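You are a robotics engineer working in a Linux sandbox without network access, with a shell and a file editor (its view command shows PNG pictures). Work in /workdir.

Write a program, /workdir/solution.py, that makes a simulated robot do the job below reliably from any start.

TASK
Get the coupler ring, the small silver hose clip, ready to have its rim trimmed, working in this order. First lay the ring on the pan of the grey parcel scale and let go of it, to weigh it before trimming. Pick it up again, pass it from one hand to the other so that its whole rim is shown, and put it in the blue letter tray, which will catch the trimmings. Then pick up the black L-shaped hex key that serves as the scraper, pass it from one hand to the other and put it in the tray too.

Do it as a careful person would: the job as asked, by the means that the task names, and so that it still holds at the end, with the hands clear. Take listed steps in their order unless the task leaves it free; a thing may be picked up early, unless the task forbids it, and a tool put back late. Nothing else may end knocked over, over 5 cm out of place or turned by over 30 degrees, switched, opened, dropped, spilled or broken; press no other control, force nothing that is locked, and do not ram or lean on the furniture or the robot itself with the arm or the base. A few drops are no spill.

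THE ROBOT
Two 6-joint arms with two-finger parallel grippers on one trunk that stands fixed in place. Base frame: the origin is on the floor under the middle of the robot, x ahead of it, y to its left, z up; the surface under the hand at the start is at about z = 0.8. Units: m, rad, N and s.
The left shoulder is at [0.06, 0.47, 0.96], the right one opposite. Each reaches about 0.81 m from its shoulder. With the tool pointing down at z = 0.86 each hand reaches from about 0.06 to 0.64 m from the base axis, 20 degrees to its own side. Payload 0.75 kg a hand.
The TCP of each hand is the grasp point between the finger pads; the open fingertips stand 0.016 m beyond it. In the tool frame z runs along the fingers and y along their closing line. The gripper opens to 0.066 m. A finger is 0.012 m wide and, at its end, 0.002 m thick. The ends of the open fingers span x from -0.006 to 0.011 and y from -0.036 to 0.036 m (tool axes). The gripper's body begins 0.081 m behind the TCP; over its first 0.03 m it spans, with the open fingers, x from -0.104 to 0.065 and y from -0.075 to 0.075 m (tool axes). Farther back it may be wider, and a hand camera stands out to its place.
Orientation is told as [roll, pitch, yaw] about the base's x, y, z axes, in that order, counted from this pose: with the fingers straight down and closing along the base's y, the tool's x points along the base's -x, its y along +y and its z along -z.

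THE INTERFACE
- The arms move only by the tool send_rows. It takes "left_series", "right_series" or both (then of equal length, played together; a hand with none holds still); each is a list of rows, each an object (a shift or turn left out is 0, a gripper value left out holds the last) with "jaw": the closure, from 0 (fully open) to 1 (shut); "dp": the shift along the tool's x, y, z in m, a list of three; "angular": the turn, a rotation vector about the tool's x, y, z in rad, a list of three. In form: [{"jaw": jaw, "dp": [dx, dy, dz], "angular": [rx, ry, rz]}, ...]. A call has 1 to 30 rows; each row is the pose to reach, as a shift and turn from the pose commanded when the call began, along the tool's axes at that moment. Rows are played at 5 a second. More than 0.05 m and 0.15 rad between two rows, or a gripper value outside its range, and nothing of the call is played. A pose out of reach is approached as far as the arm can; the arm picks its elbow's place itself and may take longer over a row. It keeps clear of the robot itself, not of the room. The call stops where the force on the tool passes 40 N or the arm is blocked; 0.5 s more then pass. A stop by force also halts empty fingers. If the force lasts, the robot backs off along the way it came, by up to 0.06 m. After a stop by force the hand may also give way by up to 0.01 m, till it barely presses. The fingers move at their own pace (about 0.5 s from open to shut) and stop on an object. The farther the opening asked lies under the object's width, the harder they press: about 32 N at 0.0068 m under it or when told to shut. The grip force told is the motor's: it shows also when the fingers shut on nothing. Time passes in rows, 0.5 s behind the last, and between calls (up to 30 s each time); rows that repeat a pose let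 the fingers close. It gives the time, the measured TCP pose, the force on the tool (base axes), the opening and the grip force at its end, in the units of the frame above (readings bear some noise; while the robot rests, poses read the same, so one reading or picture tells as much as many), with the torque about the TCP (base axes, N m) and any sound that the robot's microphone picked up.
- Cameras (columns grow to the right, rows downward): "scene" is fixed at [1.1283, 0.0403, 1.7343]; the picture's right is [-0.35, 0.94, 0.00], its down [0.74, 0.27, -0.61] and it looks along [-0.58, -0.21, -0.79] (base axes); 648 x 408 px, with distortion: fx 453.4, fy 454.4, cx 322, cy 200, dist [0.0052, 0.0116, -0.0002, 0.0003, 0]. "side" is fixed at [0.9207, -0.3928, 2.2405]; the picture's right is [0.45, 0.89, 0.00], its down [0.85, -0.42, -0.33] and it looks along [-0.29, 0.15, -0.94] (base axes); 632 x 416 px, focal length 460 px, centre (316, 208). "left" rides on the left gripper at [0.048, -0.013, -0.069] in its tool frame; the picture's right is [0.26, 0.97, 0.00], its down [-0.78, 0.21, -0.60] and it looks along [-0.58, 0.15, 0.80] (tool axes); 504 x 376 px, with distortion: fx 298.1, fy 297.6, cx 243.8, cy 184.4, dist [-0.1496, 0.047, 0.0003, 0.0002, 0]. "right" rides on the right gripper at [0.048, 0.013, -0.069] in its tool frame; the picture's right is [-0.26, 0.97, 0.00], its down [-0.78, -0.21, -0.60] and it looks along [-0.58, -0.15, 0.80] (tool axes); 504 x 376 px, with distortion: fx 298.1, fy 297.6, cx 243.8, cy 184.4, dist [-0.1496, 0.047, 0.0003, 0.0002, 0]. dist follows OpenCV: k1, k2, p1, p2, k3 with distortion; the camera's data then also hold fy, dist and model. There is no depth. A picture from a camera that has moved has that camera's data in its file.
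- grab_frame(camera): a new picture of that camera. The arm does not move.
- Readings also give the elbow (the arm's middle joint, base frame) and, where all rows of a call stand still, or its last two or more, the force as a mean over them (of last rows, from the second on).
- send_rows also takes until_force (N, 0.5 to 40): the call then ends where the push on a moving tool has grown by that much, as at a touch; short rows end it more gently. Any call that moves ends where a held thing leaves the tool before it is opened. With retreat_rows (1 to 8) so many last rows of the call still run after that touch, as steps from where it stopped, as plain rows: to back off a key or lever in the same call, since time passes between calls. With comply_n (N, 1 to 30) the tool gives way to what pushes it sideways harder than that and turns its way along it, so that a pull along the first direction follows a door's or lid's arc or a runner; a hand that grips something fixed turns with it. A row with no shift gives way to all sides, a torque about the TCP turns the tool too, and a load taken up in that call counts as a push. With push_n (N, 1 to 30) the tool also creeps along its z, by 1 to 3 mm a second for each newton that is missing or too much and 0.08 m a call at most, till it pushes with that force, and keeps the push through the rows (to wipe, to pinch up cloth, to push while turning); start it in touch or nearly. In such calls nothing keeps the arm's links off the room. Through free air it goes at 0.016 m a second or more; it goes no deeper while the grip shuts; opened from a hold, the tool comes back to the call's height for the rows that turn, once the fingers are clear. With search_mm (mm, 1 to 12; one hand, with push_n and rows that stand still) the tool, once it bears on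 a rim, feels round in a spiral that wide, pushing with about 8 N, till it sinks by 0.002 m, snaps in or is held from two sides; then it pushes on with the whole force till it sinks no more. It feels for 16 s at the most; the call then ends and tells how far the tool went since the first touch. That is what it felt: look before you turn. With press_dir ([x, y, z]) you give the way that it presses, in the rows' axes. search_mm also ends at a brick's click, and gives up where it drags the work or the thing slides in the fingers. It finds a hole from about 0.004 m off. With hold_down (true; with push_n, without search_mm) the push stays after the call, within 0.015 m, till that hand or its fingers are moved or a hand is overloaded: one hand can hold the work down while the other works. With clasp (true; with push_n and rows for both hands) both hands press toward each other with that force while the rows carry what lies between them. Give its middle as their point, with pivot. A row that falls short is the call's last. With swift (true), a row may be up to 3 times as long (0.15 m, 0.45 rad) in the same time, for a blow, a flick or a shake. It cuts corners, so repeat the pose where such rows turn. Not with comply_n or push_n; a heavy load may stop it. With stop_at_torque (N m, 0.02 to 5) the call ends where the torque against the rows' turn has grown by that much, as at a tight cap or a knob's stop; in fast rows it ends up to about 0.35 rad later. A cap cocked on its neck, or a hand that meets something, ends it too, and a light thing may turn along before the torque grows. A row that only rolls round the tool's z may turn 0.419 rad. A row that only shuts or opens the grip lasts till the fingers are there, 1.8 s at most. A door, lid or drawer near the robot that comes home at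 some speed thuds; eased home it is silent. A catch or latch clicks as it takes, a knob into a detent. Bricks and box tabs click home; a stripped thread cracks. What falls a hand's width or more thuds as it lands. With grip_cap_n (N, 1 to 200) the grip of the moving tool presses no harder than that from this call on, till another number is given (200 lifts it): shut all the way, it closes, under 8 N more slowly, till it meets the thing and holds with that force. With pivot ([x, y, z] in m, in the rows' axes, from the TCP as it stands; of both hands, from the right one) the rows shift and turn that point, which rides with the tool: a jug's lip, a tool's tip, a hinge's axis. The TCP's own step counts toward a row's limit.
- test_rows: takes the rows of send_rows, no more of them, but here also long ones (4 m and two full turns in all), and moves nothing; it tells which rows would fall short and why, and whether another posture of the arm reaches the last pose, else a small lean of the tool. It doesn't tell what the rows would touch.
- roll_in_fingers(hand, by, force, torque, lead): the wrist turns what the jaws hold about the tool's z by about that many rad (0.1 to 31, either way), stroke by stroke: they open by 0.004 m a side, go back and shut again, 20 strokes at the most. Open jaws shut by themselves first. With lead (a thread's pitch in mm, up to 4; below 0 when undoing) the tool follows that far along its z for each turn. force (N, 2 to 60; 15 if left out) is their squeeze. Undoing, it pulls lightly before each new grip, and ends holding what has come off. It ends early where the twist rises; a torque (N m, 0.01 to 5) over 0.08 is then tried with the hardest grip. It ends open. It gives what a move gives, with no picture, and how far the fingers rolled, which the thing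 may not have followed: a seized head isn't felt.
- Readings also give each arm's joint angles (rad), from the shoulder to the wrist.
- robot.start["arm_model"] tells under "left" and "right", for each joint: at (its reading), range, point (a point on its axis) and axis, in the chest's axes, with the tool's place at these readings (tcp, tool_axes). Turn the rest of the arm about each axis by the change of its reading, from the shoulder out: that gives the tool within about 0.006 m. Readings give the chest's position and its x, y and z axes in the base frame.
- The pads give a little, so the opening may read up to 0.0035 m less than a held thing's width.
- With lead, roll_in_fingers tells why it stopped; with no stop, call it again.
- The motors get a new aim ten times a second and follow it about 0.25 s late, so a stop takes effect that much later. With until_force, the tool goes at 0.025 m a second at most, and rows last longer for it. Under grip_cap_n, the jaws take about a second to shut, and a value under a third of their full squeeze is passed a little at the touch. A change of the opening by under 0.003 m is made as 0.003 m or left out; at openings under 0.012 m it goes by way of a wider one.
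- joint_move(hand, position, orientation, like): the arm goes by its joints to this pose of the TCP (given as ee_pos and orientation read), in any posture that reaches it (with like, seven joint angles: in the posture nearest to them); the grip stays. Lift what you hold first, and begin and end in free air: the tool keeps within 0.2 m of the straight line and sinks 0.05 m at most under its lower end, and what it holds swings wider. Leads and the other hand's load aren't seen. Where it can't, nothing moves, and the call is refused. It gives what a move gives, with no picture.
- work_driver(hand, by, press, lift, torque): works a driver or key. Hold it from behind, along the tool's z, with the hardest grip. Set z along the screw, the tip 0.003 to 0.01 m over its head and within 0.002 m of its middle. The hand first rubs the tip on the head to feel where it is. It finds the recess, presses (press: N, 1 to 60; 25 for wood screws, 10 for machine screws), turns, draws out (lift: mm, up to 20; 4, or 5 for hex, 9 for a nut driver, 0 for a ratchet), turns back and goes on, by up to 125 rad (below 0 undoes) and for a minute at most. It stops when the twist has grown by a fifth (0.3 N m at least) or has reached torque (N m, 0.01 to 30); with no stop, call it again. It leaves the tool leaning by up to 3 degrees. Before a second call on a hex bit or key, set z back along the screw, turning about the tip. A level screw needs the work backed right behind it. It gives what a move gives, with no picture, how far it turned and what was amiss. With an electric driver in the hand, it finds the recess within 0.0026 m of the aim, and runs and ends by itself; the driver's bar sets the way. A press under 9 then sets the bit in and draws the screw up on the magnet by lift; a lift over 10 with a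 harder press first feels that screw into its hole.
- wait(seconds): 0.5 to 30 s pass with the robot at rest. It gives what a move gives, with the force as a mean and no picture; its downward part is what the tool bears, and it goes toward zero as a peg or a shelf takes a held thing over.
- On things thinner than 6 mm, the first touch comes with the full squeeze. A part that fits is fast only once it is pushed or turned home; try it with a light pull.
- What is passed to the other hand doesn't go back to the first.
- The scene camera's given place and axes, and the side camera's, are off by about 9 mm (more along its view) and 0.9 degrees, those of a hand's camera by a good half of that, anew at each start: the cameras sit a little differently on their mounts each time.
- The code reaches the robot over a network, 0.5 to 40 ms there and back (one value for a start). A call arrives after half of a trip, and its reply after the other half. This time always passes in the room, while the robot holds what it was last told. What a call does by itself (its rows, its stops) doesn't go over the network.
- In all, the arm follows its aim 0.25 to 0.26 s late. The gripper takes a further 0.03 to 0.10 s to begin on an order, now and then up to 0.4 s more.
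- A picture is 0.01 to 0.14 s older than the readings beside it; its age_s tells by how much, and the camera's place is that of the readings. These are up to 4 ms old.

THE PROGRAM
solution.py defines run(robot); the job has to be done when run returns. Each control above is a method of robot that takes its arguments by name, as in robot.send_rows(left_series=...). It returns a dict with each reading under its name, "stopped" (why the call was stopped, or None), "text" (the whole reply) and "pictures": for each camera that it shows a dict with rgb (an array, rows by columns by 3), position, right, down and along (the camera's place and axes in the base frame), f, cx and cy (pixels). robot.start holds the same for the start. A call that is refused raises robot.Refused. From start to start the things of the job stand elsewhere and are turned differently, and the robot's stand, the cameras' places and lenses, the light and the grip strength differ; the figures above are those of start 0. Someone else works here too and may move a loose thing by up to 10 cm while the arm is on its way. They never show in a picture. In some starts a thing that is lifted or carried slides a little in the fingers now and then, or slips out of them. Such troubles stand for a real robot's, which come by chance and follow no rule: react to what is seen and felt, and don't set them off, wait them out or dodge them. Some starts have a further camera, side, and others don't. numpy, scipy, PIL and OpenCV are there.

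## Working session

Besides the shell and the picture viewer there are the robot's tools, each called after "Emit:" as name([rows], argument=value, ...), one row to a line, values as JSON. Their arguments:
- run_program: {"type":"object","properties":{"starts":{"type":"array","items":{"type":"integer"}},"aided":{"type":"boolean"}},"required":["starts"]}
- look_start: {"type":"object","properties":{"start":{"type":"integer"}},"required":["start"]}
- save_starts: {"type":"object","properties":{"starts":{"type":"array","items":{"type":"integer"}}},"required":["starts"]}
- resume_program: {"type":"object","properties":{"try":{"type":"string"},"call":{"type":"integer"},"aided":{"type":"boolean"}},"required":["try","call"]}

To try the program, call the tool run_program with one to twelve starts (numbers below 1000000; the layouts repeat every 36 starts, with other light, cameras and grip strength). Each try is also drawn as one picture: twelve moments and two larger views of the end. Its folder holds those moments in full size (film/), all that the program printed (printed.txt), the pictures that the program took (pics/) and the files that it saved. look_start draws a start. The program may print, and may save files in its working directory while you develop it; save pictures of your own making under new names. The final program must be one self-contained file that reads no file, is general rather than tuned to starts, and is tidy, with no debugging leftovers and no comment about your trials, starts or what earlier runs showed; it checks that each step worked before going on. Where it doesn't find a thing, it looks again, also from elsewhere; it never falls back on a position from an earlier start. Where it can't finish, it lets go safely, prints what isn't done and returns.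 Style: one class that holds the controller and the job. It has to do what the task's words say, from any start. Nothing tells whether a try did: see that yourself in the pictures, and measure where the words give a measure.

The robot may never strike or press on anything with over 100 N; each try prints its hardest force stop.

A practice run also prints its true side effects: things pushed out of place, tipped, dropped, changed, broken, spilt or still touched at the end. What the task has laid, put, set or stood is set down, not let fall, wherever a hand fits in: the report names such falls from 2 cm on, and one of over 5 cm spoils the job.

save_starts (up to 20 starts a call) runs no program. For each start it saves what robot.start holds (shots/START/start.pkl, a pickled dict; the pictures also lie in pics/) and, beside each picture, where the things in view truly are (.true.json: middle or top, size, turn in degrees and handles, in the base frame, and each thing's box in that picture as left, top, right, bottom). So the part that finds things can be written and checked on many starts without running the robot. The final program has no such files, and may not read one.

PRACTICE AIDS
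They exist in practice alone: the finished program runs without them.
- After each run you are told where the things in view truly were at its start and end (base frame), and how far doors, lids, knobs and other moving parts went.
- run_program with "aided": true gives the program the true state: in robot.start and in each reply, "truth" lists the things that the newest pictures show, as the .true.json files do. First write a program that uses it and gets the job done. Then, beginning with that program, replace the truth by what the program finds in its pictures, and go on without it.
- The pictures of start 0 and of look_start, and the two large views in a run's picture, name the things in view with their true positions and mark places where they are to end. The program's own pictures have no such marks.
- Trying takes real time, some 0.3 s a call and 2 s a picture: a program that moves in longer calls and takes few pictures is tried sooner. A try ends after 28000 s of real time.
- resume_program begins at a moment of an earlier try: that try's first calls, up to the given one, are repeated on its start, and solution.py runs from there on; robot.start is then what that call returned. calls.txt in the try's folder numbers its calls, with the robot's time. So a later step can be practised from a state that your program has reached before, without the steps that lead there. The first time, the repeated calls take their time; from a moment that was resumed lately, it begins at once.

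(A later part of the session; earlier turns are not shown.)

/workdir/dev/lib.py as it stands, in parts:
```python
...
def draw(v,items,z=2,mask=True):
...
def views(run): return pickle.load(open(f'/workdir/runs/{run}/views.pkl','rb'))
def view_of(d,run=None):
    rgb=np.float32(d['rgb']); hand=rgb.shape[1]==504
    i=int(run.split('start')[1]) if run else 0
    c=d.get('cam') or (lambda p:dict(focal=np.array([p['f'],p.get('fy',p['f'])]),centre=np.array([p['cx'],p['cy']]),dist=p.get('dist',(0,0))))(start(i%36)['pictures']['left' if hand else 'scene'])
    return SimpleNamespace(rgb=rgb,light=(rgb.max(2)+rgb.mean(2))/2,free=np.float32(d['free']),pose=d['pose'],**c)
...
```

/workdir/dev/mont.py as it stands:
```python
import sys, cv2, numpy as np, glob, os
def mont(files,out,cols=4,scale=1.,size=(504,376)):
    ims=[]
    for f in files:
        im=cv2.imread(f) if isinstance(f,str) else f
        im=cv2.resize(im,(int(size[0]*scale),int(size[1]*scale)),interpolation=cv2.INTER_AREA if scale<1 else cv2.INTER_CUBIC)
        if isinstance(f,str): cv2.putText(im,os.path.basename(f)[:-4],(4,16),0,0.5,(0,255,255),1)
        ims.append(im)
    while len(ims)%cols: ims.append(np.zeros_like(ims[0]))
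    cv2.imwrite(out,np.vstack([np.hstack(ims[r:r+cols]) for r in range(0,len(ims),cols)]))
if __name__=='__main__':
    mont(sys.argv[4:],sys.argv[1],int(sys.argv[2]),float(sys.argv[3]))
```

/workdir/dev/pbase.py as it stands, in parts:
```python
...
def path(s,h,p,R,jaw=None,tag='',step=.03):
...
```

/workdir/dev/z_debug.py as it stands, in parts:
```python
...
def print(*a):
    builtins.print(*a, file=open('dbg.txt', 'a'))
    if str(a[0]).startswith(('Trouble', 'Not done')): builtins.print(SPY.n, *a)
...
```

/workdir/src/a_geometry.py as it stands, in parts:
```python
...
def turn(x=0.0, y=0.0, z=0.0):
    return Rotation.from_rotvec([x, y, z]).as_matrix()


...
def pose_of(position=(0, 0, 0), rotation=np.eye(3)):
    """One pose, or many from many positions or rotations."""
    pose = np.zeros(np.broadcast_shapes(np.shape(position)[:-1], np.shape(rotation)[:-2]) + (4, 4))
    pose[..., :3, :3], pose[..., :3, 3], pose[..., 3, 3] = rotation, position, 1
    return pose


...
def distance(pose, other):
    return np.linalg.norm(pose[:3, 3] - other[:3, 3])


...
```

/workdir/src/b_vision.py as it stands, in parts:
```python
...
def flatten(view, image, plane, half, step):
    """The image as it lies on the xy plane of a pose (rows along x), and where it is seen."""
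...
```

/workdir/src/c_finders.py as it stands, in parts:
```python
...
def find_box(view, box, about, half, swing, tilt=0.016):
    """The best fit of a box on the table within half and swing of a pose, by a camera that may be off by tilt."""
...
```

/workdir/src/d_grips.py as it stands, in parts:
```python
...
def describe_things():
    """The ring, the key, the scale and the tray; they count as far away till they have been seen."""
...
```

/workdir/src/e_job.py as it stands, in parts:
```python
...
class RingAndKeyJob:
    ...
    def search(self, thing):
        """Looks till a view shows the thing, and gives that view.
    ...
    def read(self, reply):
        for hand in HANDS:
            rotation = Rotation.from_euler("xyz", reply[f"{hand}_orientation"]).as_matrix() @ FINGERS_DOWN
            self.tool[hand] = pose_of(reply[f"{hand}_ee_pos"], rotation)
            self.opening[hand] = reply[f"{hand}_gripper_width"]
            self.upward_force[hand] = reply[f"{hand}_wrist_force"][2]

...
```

```bash
cd /workdir; cat runs/035_start576/dbg.txt | cut -c1-200 | head -120; ls runs/035_start576
```

```text
  [5] box scale sup 0.72 shown 1.00 at [ 0.322 -0.274  0.806] tilt 0.9
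  [5] box scale sup 0.72 shown 1.00 at [ 0.321 -0.275  0.805] tilt 1.0
  [5] box scale sup 0.40 shown 1.00 at [ 0.337 -0.251  0.794] tilt 0.1
  [5] box scale sup 0.72 shown 1.00 at [ 0.321 -0.275  0.805] tilt 1.0
  [5] box scale sup 0.40 shown 1.00 at [ 0.337 -0.251  0.794] tilt 0.1
  [5] box tray sup 0.83 shown 1.00 at [ 0.731 -0.193  0.797] tilt 0.8
  [5] box tray sup 0.83 shown 1.00 at [ 0.73  -0.193  0.797] tilt 0.7
  [5] box tray sup 0.41 shown 1.00 at [ 0.797 -0.191  0.801] tilt 0.0
  [5] box tray sup 0.60 shown 1.00 at [ 0.733 -0.192  0.802] tilt 0.0
  [5] box tray sup 0.42 shown 1.00 at [ 0.769 -0.219  0.798] tilt 0.1
  [8] box tray sup 0.86 shown 0.71 at [ 0.749 -0.164  0.801] tilt 2.7
  [8] box tray sup 0.75 shown 0.66 at [ 0.749 -0.113  0.82 ] tilt 1.0
  [8] box tray sup 0.67 shown 0.75 at [ 0.737 -0.159  0.809] tilt 1.0
  [8] box tray sup 0.60 shown 0.66 at [ 0.779 -0.124  0.791] tilt 1.0
[8] t15 survey right tray
  [9] box tray sup 0.85 shown 0.71 at [ 0.749 -0.164  0.801] tilt 2.5
  [12] box tray sup 0.95 shown 0.60 at [ 0.751 -0.169  0.821] tilt 3.9
  [14] box tray sup 0.88 shown 0.82 at [ 0.746 -0.166  0.791] tilt 3.5
    box now [ 0.751 -0.181]
[14] t24 survey left scale
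  [17] box scale sup 0.90 shown 0.75 at [ 0.318 -0.266  0.794] tilt 1.7
  [19] box scale sup 0.94 shown 0.51 at [ 0.316 -0.267  0.791] tilt 1.3
  [21] box scale sup 0.83 shown 0.86 at [ 0.31  -0.247  0.814] tilt 4.5
    box now [ 0.317 -0.268]
Done: getting ready
[21] t40 find ring
  [23] sight ring q 0.52 sup 0.61 shown 1.00 at [0.336 0.026 0.805] off [ 3.  8. -1.]
[23] t48 survey left scale
    box now [ 0.317 -0.268]
[23] t48 pick_up left ring
  [25] look_closer ring sup 0.70 shown 1.00 moved [ 8.1 -2.1  7.1] rot [ 1.  0. -0.] hturn -0
  [27] look_closer ring sup 0.68 shown 1.00 moved [-0.3 -0.6 -2.8] rot [-1.  0.  0.] hturn 0
  [29] look_closer ring sup 0.69 shown 1.00 moved [-0.1  0.2 -1.6] rot [-0. -0.  0.] hturn 0
  [37] touched, off goal mm [ 0.2 -0.   0.8] tilt 30
  [38] grasp w 0.0404 in hand [ 3.5  0.  12.5]
  [41] look_at_hold ring sup 0.76 shown 0.79 moved [-1.7 -0.9 -1.1] rot [ 1. -3.  0.] hturn -0
[41] t75 put left ring scale left
  place cost 9.9 tilt 40 at [ 0.294 -0.212  0.84 ]
  [44] look_at_hold ring sup 0.84 shown 0.79 moved [ 0.1  0.  -0. ] rot [ 0. -1.  0.] hturn 0
  [51] touched, off goal mm [ 2.1  1.4 -6.9] tilt 40
[53] t92 find ring
  [57] sight ring q 0.94 sup 0.56 shown 1.00 at [ 0.28  -0.203  0.824] off [-18.  14.   0.]
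  [57] box scale sup 0.75 shown 0.66 at [ 0.317 -0.251  0.793] tilt 1.7
Trouble in weighing the ring: the ring hasn't come to lie in its place at the scale
[57] t100 recover 
[58] t102 find ring
  [59] sight ring q 0.98 sup 0.58 shown 1.00 at [ 0.28  -0.203  0.825] off [ 2. 17.  0.]
  [59] box scale sup 0.73 shown 0.66 at [ 0.317 -0.252  0.793] tilt 1.6
[59] t102 survey right scale
  [61] box scale sup 0.57 shown 0.89 at [ 0.305 -0.252  0.809] tilt 1.1
  [63] box scale sup 0.75 shown 0.72 at [ 0.331 -0.24   0.807] tilt 1.6
  [65] box scale sup 0.51 shown 0.93 at [ 0.303 -0.258  0.788] tilt 2.0
    box now [ 0.307 -0.248]
[65] t121 pick_up right ring
  [68] look_closer ring sup 0.63 shown 1.00 moved [ 3.  -6.5 -2.3] rot [-0.  1.  0.] hturn 0
  [68] box scale sup 0.52 shown 0.45 at [ 0.317 -0.257  0.792] tilt 0.5
  [70] look_closer ring sup 0.62 shown 1.00 moved [ 4.2 -7.6  0.9] rot [-0.  1. -0.] hturn -0
  [72] look_closer ring sup 0.59 shown 1.00 moved [ 1.2 -2.6  0.2] rot [-0.  1. -0.] hturn -0
  [79] touched, off goal mm [-0.9  0.6  1.4] tilt 0
  [80] grasp w 0.0411 in hand [ 3.5 -0.  10.6]
  [83] look_at_hold ring sup 0.59 shown 0.79 moved [ 0.4 -3.7 -0.6] rot [-7.  7.  0.] hturn -0
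[83] t144 put right ring scale left
  place cost 3.0 tilt -8 at [ 0.291 -0.203  0.835]
  [86] look_at_hold ring sup 0.60 shown 0.81 moved [ 0.2 -0.6  0.9] rot [-0. -0. -0.] hturn -0
  [97] touched, off goal mm [-0.3 -1.3 -2.1] tilt 8
[99] t160 find ring
  [102] sight ring q 0.92 sup 0.57 shown 1.00 at [ 0.282 -0.196  0.812] off [-12.  17. -12.]
  [102] box scale sup 0.61 shown 0.53 at [ 0.288 -0.258  0.798] tilt 0.2
Trouble in weighing the ring: the ring hasn't come to lie in its place at the scale
[102] t163 recover 
[102] t163 find ring
  [103] sight ring q 0.95 sup 0.57 shown 1.00 at [ 0.282 -0.196  0.812] off [-16.  -9.   0.]
  [103] box scale sup 0.67 shown 0.51 at [ 0.295 -0.261  0.81 ] tilt 0.5
[103] t163 survey right scale
    box now [ 0.299 -0.26 ]
[103] t163 pick_up right ring
  [106] look_closer ring sup 0.60 shown 1.00 moved [ 3.1 -6.5 -5. ] rot [-0. -0.  0.] hturn 0
  [106] box scale sup 0.52 shown 0.69 at [ 0.346 -0.266  0.784] tilt 1.6
  [108] look_closer ring sup 0.63 shown 1.00 moved [ 7.1 -3.1  1.9] rot [-0. -0.  0.] hturn 0
  [110] look_closer ring sup 0.62 shown 1.00 moved [ 3.3 -1.5  1.4] rot [-0.  0. -0.] hturn -0
  [117] touched, off goal mm [ 0.9 -0.1  2.2] tilt 0
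   !! call 118 send_rows stopped in row 1 (right hand): the force on the tool passed its limit at 40 N (the readings are from after the stop); the commanded pose is now the measured one |  []
  [120] grasp w 0.0395 in hand [ 3.5  0.  10.6]
  [123] look_at_hold ring sup 0.65 shown 0.74 moved [ 1.8 -3.6 -1. ] rot [-1. -0. -0.] hturn 4
[123] t199 put right ring scale left
  place cost 5.8 tilt 0 at [ 0.283 -0.229  0.835]
  [126] look_at_hold ring sup 0.57 shown 0.77 moved [-0.2 -0.1 -0.2] rot [-0. -0. -0.] hturn 4
  [136] touched, off goal mm [-0.7 -0.1  0.4] tilt 0
[138] t216 find ring
  [141] sight ring q 0.91 sup 0.58 shown 1.00 at [ 0.276 -0.212  0.826] off [-7. 18.  2.]
  [141] box scale sup 0.61 shown 0.82 at [ 0.297 -0.248  0.795] tilt 2.4
Done: weighing the ring
[142] t222 find ring
  [143] sight ring q 0.72 sup 0.51 shown 1.00 at [ 0.276 -0.212  0.825] off [-7. 19. -2.]
  [143] box scale sup 0.60 shown 0.82 at [ 0.297 -0.248  0.794] tilt 1.8
[143] t222 survey right tray
    box now [ 0.751 -0.181]
[143] t222 pick_up left ring
  [147] look_closer ring sup 0.66 shown 1.00 moved [ 15.8 -15.  -10.1] rot [ 1. -1. -0.] hturn 4
  [147] box scale sup 0.87 shown 0.85 at [ 0.359 -0.264  0.784] tilt 3.4
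  [149] look_closer ring sup 0.74 shown 1.00 moved [ 1.6 -0.8  2.8] rot [-0.  1. -0.] hturn -4
  [151] look_closer ring sup 0.78 shown 1.00 moved [ 0.2 -0.3  0.8] rot [-1. -1.  0.] hturn 0
  [158] touched, off goal mm [ 2.5 -2.4  2.5] tilt 45
  [159] grasp w 0.0390 in hand [ 3.5 -0.  13. ]
   !! call 162 send_rows stopped in row 4 (left hand): the held thing left the tool; the commanded pose is now the measured one |  []
Trouble in passing the ring and putting it in the tray: the ring slipped out of the left hand
[164] t255 recover 
[166] t258 find ring
  [170] sight ring q 0.18 sup 0.26 shown 1.00 at [ 0.529 -0.167  0.845] off [188.  27.  21.]
  [172] sight ring q 0.11 sup 0.30 shown 0.96 at [ 0.281 -0.095  0.805] off [-61.  98. -19.]
  [174] sight ring q 0.13 sup 0.22 shown 1.00 at [ 0.224 -0.317  0.804] off [-117. -124.  -20.]
  [180] sight ring q 0.24 sup 0.37 shown 1.00 at [ 0.234 -0.315  0.803] off [47.  1. -3.]
  [184] sight ring q 0.08 sup 0.19 shown 1.00 at [ 0.184 -0.026  0.805] off [-33. -88.  -1.]
  [187] sight ring q 0.26 sup 0.33 shown 1.00 at [ 0.237 -0.263  0.812] off [50. 12.  6.]
  [189] sight ring q 0.23 sup 0.31 shown 1.00 at [ 0.234 -0.235  0.805] off [-3. 28. -7.]
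  [191] sight ring q 0.17 sup 0.26 shown 1.00 at [ 0.245 -0.137  0.813] off [-155. -137.   13.]
  [193] sight ring q 0.19 sup 0.31 shown 1.00 at [ 0.25  -0.237  0.838] off [-150.  -37.   38.]
  [195] sight ring q 0.11 sup 0.24 shown 1.00 at [ 0.55  -0.18   0.806] off [  -0. -180.    6.]
  [197] sight ring q 0.12 sup 0.29 shown 1.00 at [ 0.247 -0.07   0.807] off [ -3. -70.   7.]
  [199] sight ring q 0.23 sup 0.41 shown 1.00 at [ 0.234 -0.187  0.825] off [-16.  13.  25.]
calls.txt
dbg.txt
film
film.png
log.pkl
ov_005.jpg
ov_008.jpg
ov_009.jpg
ov_012.jpg
ov_014.jpg
ov_017.jpg
ov_019.jpg
ov_021.jpg
ov_023.jpg
ov_025.jpg
ov_027.jpg
ov_029.jpg
ov_041.jpg
ov_044.jpg
ov_057.jpg
ov_059.jpg
ov_061.jpg
ov_063.jpg
ov_065.jpg
ov_068.jpg
ov_070.jpg
ov_072.jpg
ov_083.jpg
ov_086.jpg
ov_102.jpg
ov_103.jpg
ov_106.jpg
ov_108.jpg
ov_110.jpg
ov_123.jpg
ov_126.jpg
ov_141.jpg
ov_143.jpg
ov_147.jpg
ov_149.jpg
ov_151.jpg
ov_170.jpg
ov_172.jpg
ov_174.jpg
ov_180.jpg
ov_184.jpg
ov_187.jpg
ov_189.jpg
ov_191.jpg
ov_193.jpg
ov_195.jpg
ov_197.jpg
ov_199.jpg
ov_201.jpg
ov_204.jpg
ov_206.jpg
ov_208.jpg
ov_211.jpg
ov_213.jpg
ov_216.jpg
ov_218.jpg
ov_220.jpg
ov_224.jpg
ov_229.jpg
ov_233.jpg
ov_235.jpg
ov_237.jpg
ov_240.jpg
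ov_242.jpg
ov_244.jpg
ov_248.jpg
ov_250.jpg
ov_253.jpg
ov_255.jpg
ov_261.jpg
ov_263.jpg
ov_265.jpg
ov_267.jpg
ov_269.jpg
ov_271.jpg
ov_280.jpg
ov_282.jpg
ov_286.jpg
ov_288.jpg
ov_290.jpg
ov_302.jpg
ov_305.jpg
ov_309.jpg
ov_311.jpg
ov_313.jpg
ov_315.jpg
ov_324.jpg
ov_335.jpg
ov_337.jpg
ov_342.jpg
ov_346.jpg
ov_349.jpg
ov_365.jpg
ov_368.jpg
ov_370.jpg
ov_372.jpg
ov_375.jpg
ov_396.jpg
ov_398.jpg
ov_400.jpg
pics
printed.txt
solution.py
views.pkl
```

```bash
cd /workdir; R=runs/035_start576; python3 dev/mont.py v/a.png 3 1 $R/ov_005.jpg $R/ov_017.jpg $R/ov_057.jpg $R/ov_061.jpg $R/ov_063.jpg $R/ov_065.jpg $R/ov_102.jpg $R/ov_106.jpg $R/ov_141.jpg
cat > dev/t_pan.py <<'EOF'
exec(open('/workdir/dev/lib.py').read())
import re
def tr(t,name):
    t=t['things'] if isinstance(t,dict) else t
    return next((x for x in t if name in x['name']),None)
for run in sorted(sum((glob.glob(f'runs/{p}_start*') for p in sys.argv[1:]),[])):
    run=run[5:]
    if not os.path.exists(f'runs/{run}/views.pkl'): continue
    D=open(f'runs/{run}/dbg.txt').read().split('\n'); V=views(run); out=run+' '
    for k,l in enumerate(D):
        m=re.match(r'\[(\d+)\] t\d+ put (\w+) ring scale',l)
        if not m: continue
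        n=int(m[1]); seg=[]
        for x in D[k+1:]:
            seg.append(x)
            if x.startswith(('Done','Trouble')): break
        if not any('sight' in x for x in seg): out+='| -- '; continue
        s=next(v for v in V if v['n']>n and v['kind']=='sight')
        if not s['truth']: continue
        o,sc=tr(s['truth'],'hose clip'),tr(s['truth'],'scale')
        if not o or not sc: out+='| ?? '; continue
        if len(sys.argv)==2 and run.endswith('576'): print(o,sc)
        p=np.array(o['centre'][:2])-.0035*np.array([np.cos(np.radians(o['yaw']-90)),np.sin(np.radians(o['yaw']-90))])
        c=np.array((sc.get('top') or sc['centre'])[:2]); loc=turn(z=-np.radians(sc['yaw']+90))[:2,:2]@(p-c)
        cost=[re.search(r'cost ([\d.]+)',x)[1] for x in seg if 'place cost' in x][-1]
        out+=f'| {m[2][0]} c{float(cost):4.1f} yaw {sc["yaw"]:.0f} loc {(loc*1e3).round(0)} z {o["centre"][2]:.3f} {"OK" if seg[-1].startswith("Done") else "TROUBLE"} '
    print(out)
EOF
python3 dev/t_pan.py 035
```

```text
{'name': 'hose clip', 'centre': [0.293, -0.227, 0.824], 'size': [0.042, 0.049, 0.012], 'yaw': -5.0, 'tilt': 0, 'foot_top_z': [0.818, 0.83]} {'name': 'parcel scale pan', 'top': [0.353, -0.27, 0.818], 'size': [0.146, 0.14], 'yaw': -90.0}
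{'name': 'hose clip', 'centre': [0.303, -0.215, 0.824], 'size': [0.042, 0.049, 0.012], 'yaw': 3.0, 'tilt': 0, 'foot_top_z': [0.818, 0.83]} {'name': 'parcel scale pan', 'top': [0.353, -0.27, 0.818], 'size': [0.146, 0.14], 'yaw': -90.0}
{'name': 'hose clip', 'centre': [0.288, -0.238, 0.824], 'size': [0.042, 0.049, 0.012], 'yaw': 6.0, 'tilt': 0, 'foot_top_z': [0.818, 0.83]} {'name': 'parcel scale pan', 'top': [0.354, -0.27, 0.818], 'size': [0.146, 0.14], 'yaw': -90.0}
035_start576 | l c 9.9 yaw -90 loc [-60.  46.] z 0.824 TROUBLE | r c 3.0 yaw -90 loc [-50.  58.] z 0.824 TROUBLE | r c 5.8 yaw -90 loc [-66.  35.] z 0.824 OK 
035_start578 | l c 8.5 yaw -90 loc [-24.  41.] z 0.824 OK 
035_start580 | l c 7.8 yaw -90 loc [-52.  27.] z 0.824 OK 
035_start586 | l c12.7 yaw -90 loc [-34.  53.] z 0.824 OK 
035_start587 | l c12.3 yaw -90 loc [-19.  41.] z 0.824 OK 
035_start588 | l c 7.1 yaw -90 loc [-52.  32.] z 0.824 OK 
035_start589 | r c 6.0 yaw -90 loc [0. 9.] z 0.824 OK 
035_start594 | l c 8.9 yaw -90 loc [-31.  42.] z 0.824 OK 
035_start597 | l c 6.2 yaw -90 loc [-5. 41.] z 0.824 OK 
035_start601 | l c 7.0 yaw -90 loc [-19.  40.] z 0.824 OK 
035_start606 | l c 9.9 yaw -90 loc [-17.  46.] z 0.824 OK 
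035_start612 | l c 9.9 yaw -90 loc [-51.  47.] z 0.824 OK 
```

View /workdir/v/a.png

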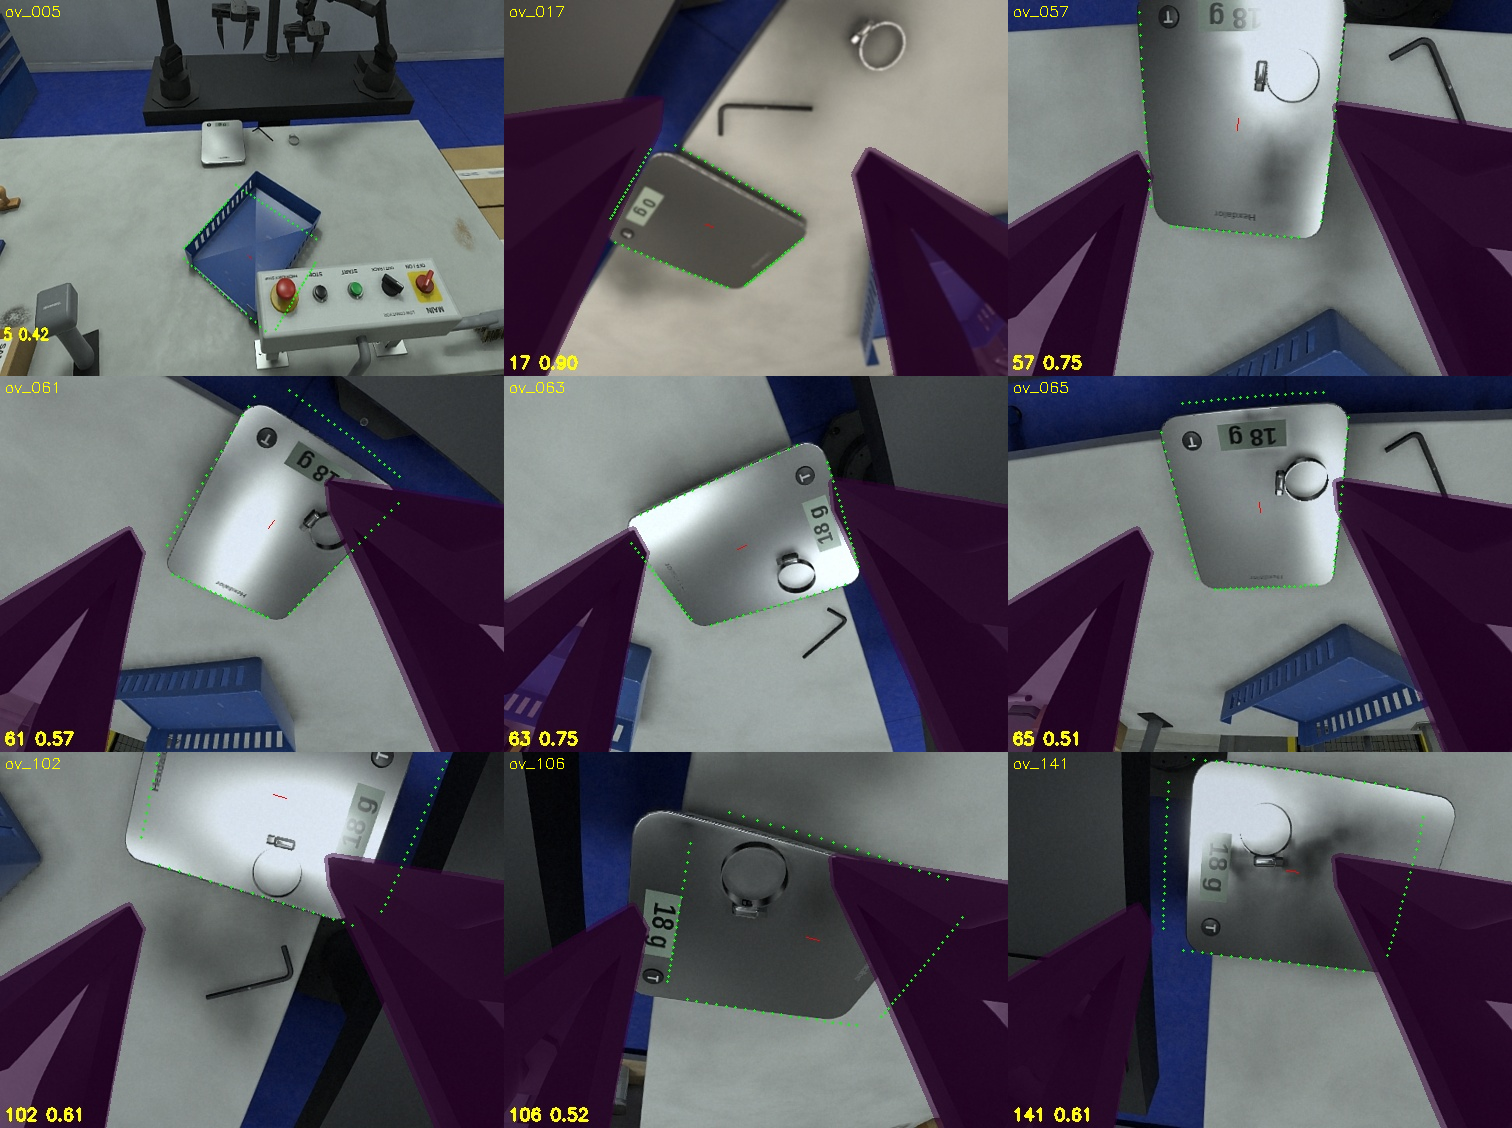

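```bash
cd /workdir; cat > dev/t_scl.py <<'EOF'
exec(open('/workdir/dev/lib.py').read())
def tr(t,name):
    t=t['things'] if isinstance(t,dict) else t
    return next((x for x in t if name in x['name']),None)
ring,key,scale,tray=describe_things()
IM={'blue':without_blue,'light':lambda v:v.light}
res=[]
for run in sorted(sum((glob.glob(f'runs/{p}_start*') for p in sys.argv[2:]),[])):
    run=run[5:]
    if not os.path.exists(f'runs/{run}/views.pkl'): continue
    last=None
    for d in views(run):
        if d['kind']!='box' or d['what']!='scale' or d['rgb'].shape[1]!=504: continue
        if last is not None and np.allclose(last,d['pose'],atol=1e-3): continue
        last=d['pose']; v=view_of(d,run); fits={}
        for k,f in IM.items():
            scale.image=f; fits[k]=find_box(v,scale,*d['args'])
        dd=distance(fits['blue'].pose,fits['light'].pose)
        res.append((run,d['n'],{k:(f.pose,f.support,f.shown) for k,f in fits.items()}))
        if dd>0.008:
            print(run,d['n'],'diff %.0f'%(dd*1e3),{k:'%.2f %.2f'%(f.support,f.shown) for k,f in fits.items()},flush=True)
            cv2.imwrite(f'/tmp/scl/{run}_{d["n"]:03d}.jpg',draw(v,[(fits['blue'].pose,scale_outline,(255,100,0)),(fits['light'].pose,scale_outline,(0,255,0))],1))
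pickle.dump(res,open(f'/tmp/scl/res{sys.argv[1]}.pkl','wb')); print(len(res),'views')
EOF
mkdir -p /tmp/scl; rm -f /tmp/scl/*; (OMP_NUM_THREADS=1 python3 dev/t_scl.py a 035 033 > /tmp/scl_a.txt &  OMP_NUM_THREADS=1 python3 dev/t_scl.py b 034 031 > /tmp/scl_b.txt; wait); cat /tmp/scl_a.txt /tmp/scl_b.txt
```

```text
033_start1008 61 diff 21 {'blue': '0.82 0.76', 'light': '0.84 0.76'}
033_start1008 118 diff 14 {'blue': '0.53 0.14', 'light': '0.59 0.16'}
033_start1008 123 diff 14 {'blue': '0.74 0.44', 'light': '0.90 0.42'}
035_start576 17 diff 34 {'blue': '0.90 0.75', 'light': '0.81 1.00'}
035_start576 21 diff 36 {'blue': '0.83 0.86', 'light': '0.83 0.89'}
035_start576 61 diff 19 {'blue': '0.57 0.89', 'light': '0.62 0.90'}
035_start576 65 diff 10 {'blue': '0.51 0.93', 'light': '0.76 0.93'}
035_start576 102 diff 25 {'blue': '0.61 0.53', 'light': '0.71 0.55'}
035_start576 103 diff 30 {'blue': '0.67 0.51', 'light': '0.72 0.55'}
035_start576 106 diff 69 {'blue': '0.52 0.69', 'light': '0.57 0.70'}
035_start576 141 diff 21 {'blue': '0.61 0.82', 'light': '0.71 0.80'}
035_start576 147 diff 16 {'blue': '0.87 0.85', 'light': '0.89 0.80'}
035_start576 244 diff 12 {'blue': '0.54 0.65', 'light': '0.51 0.69'}
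035_start576 286 diff 21 {'blue': '0.73 0.82', 'light': '0.82 0.80'}
035_start576 337 diff 8 {'blue': '0.57 0.24', 'light': '0.61 0.25'}
035_start578 67 diff 20 {'blue': '0.67 0.60', 'light': '0.63 0.65'}
035_start578 79 diff 11 {'blue': '0.76 0.70', 'light': '0.73 0.70'}
035_start580 20 diff 18 {'blue': '0.81 0.81', 'light': '0.86 0.81'}
035_start586 20 diff 20 {'blue': '0.80 0.69', 'light': '0.78 0.71'}
035_start588 118 diff 21 {'blue': '0.74 0.57', 'light': '0.73 0.59'}
035_start606 16 diff 17 {'blue': '0.81 1.00', 'light': '0.80 1.00'}
035_start606 20 diff 10 {'blue': '0.78 0.82', 'light': '0.81 0.82'}
035_start612 20 diff 13 {'blue': '0.73 0.80', 'light': '0.75 0.79'}
035_start612 64 diff 14 {'blue': '0.70 0.76', 'light': '0.79 0.75'}
035_start612 76 diff 13 {'blue': '0.81 0.69', 'light': '0.83 0.70'}
035_start612 142 diff 17 {'blue': '0.69 0.41', 'light': '0.92 0.36'}
105 views
031_start470 61 diff 20 {'blue': '0.79 0.60', 'light': '0.79 0.64'}
031_start470 112 diff 11 {'blue': '0.72 0.23', 'light': '0.62 0.29'}
031_start473 12 diff 12 {'blue': '0.88 0.84', 'light': '0.89 0.85'}
031_start476 55 diff 15 {'blue': '0.85 0.53', 'light': '0.88 0.53'}
031_start476 81 diff 9 {'blue': '0.84 0.51', 'light': '0.91 0.49'}
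031_start476 143 diff 55 {'blue': '0.80 0.16', 'light': '0.87 0.16'}
031_start482 12 diff 40 {'blue': '0.73 0.88', 'light': '0.75 0.85'}
031_start482 114 diff 47 {'blue': '0.67 0.31', 'light': '0.84 0.21'}
031_start482 152 diff 41 {'blue': '0.57 0.46', 'light': '0.75 0.29'}
031_start485 59 diff 10 {'blue': '0.81 0.55', 'light': '0.84 0.54'}
031_start485 75 diff 20 {'blue': '0.74 0.84', 'light': '0.81 0.79'}
031_start491 104 diff 11 {'blue': '0.83 0.80', 'light': '0.88 0.79'}
031_start491 106 diff 30 {'blue': '0.71 0.74', 'light': '0.75 0.74'}
031_start491 132 diff 10 {'blue': '0.54 0.65', 'light': '0.68 0.68'}
031_start491 135 diff 23 {'blue': '0.67 0.65', 'light': '0.69 0.60'}
031_start494 12 diff 17 {'blue': '0.68 0.86', 'light': '0.76 0.85'}
031_start494 59 diff 10 {'blue': '0.63 0.56', 'light': '0.65 0.54'}
031_start497 17 diff 10 {'blue': '0.77 0.94', 'light': '0.70 0.93'}
031_start500 12 diff 14 {'blue': '0.82 0.84', 'light': '0.82 0.85'}
031_start500 115 diff 16 {'blue': '0.84 0.74', 'light': '0.81 0.76'}
82 views
```

```bash
cd /workdir; ls /tmp/scl/*.jpg | wc -l; python3 dev/mont.py v/a.png 5 0.75 $(ls /tmp/scl/035*.jpg | head -25); python3 dev/mont.py v/b.png 5 0.75 $(ls /tmp/scl/031*.jpg | head -20)
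```

```text
46
```

View /workdir/v/a.png

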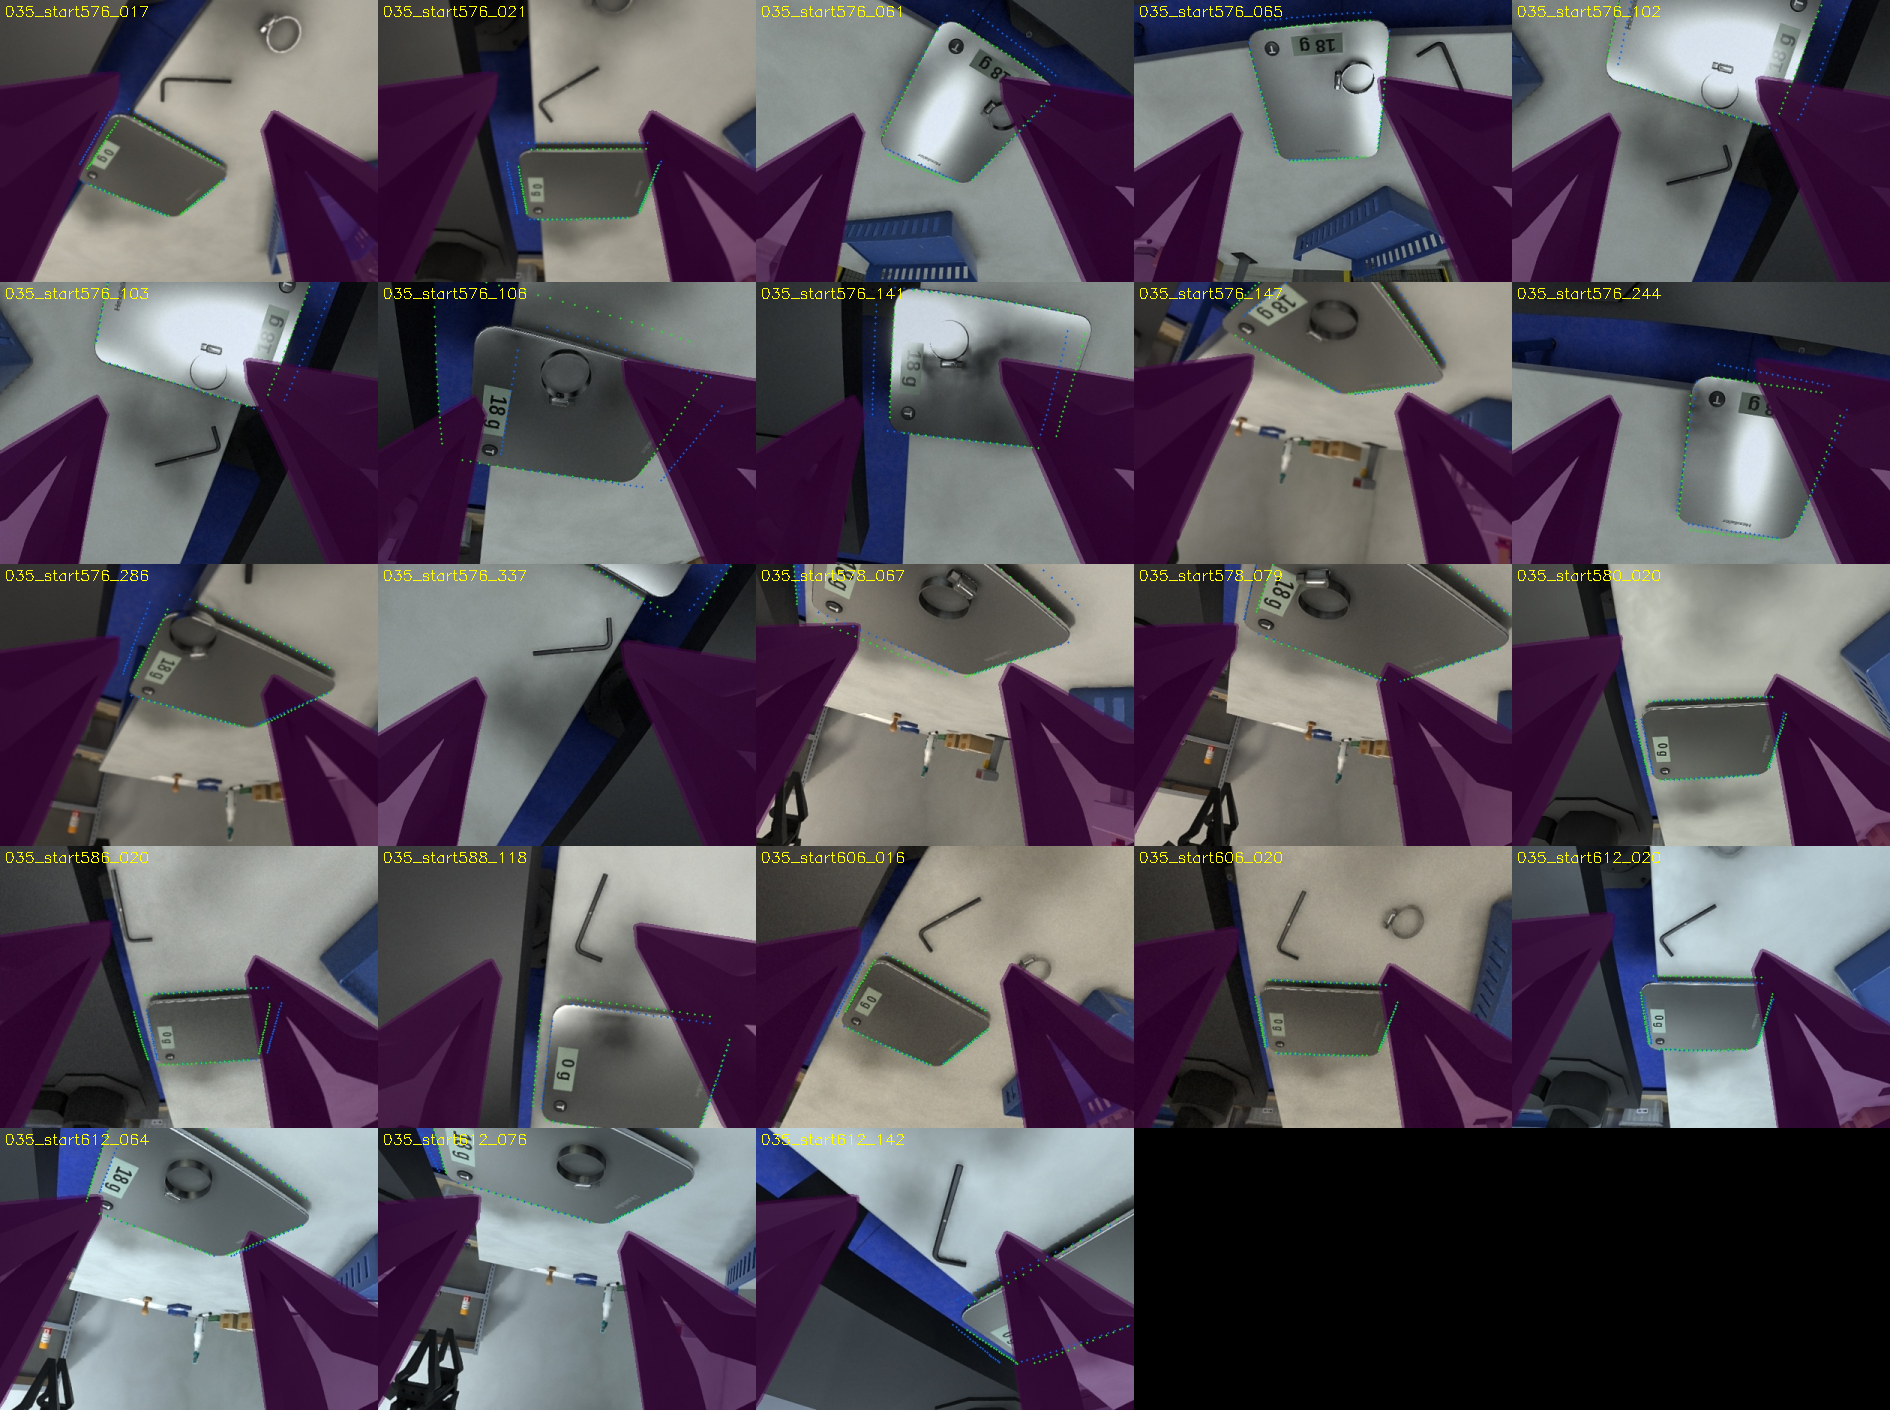

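View /workdir/v/b.png

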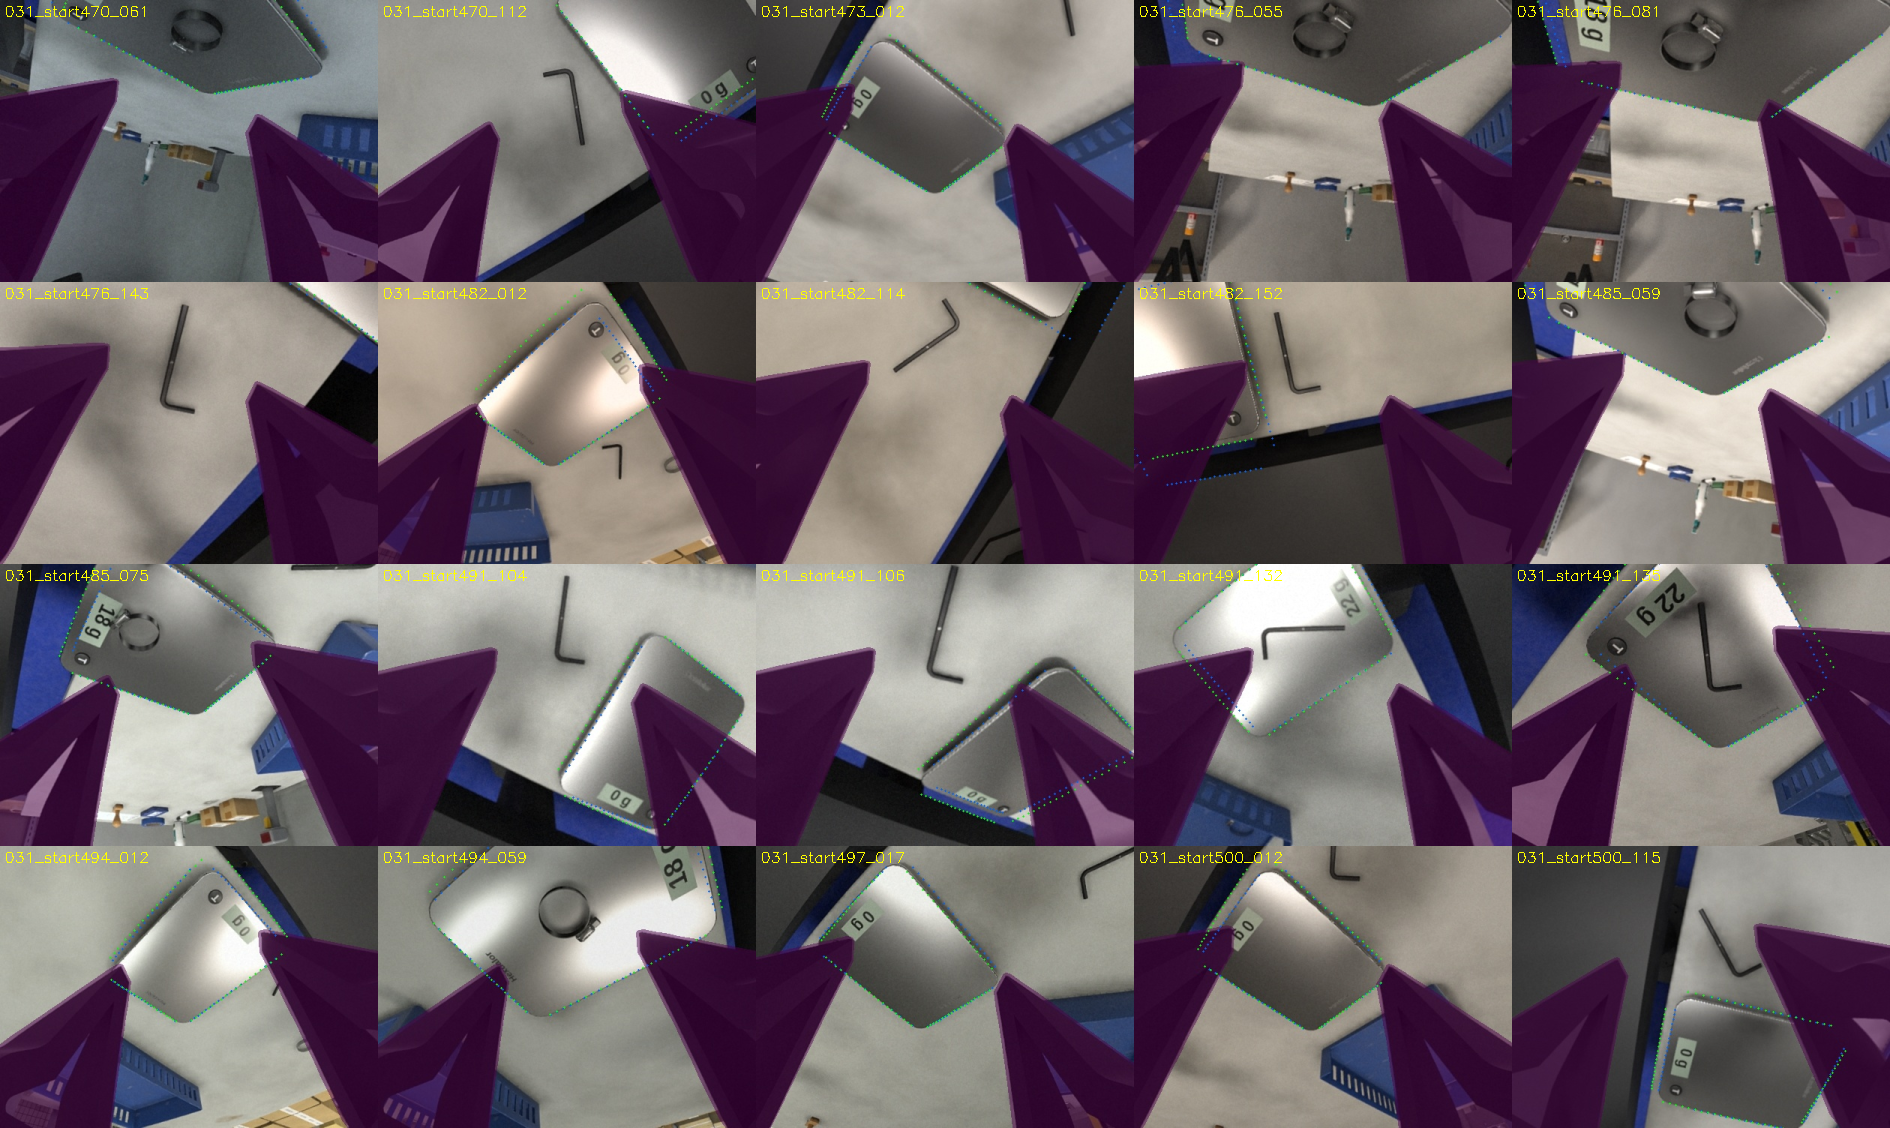

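```bash
cd /workdir; cat > /tmp/t_disp.py <<'EOF'
exec(open('/workdir/dev/lib.py').read())
res=pickle.load(open('/tmp/scl/resa.pkl','rb'))+pickle.load(open('/tmp/scl/resb.pkl','rb'))
res=[r for r in res if r[2]['light'][1]>0.85 and r[2]['light'][2]>0.75]
print(len(res)); ims=[]; cache={}
seen=set()
for run,n,f in res:
    if run in seen: continue
    seen.add(run)
    d=next(d for d in views(run) if d['n']==n and d['kind']=='box' and d['what']=='scale'); v=view_of(d,run)
    flat,_,_=flatten(v,v.rgb,f['light'][0]@pose_of([0,0,0.018]),(0.125,0.1),0.0005)
    im=np.ascontiguousarray(np.uint8(flat[...,::-1]))
    for x in np.arange(-0.12,0.121,0.01): cv2.line(im,(0,int(round((x+0.125)/0.0005))),(8 if round(x*100)%5 else 20,int(round((x+0.125)/0.0005))),(0,0,255),1)
    for y in np.arange(-0.1,0.101,0.01): cv2.line(im,(int(round((y+0.1)/0.0005)),0),(int(round((y+0.1)/0.0005)),8 if round(y*100)%5 else 20),(0,0,255),1)
    cv2.rectangle(im,(30,30),(370,470),(0,255,0),1)
    cv2.putText(im,f'{run} {n}',(30,495),0,.5,(0,255,255),1); ims.append(im)
    if len(ims)==8: break
while len(ims)<8: ims.append(ims[-1]*0)
cv2.imwrite('v/a.png',np.vstack([np.hstack(ims[:4]),np.hstack(ims[4:8])]))
EOF
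python3 /tmp/t_disp.py
```

```text
13
```

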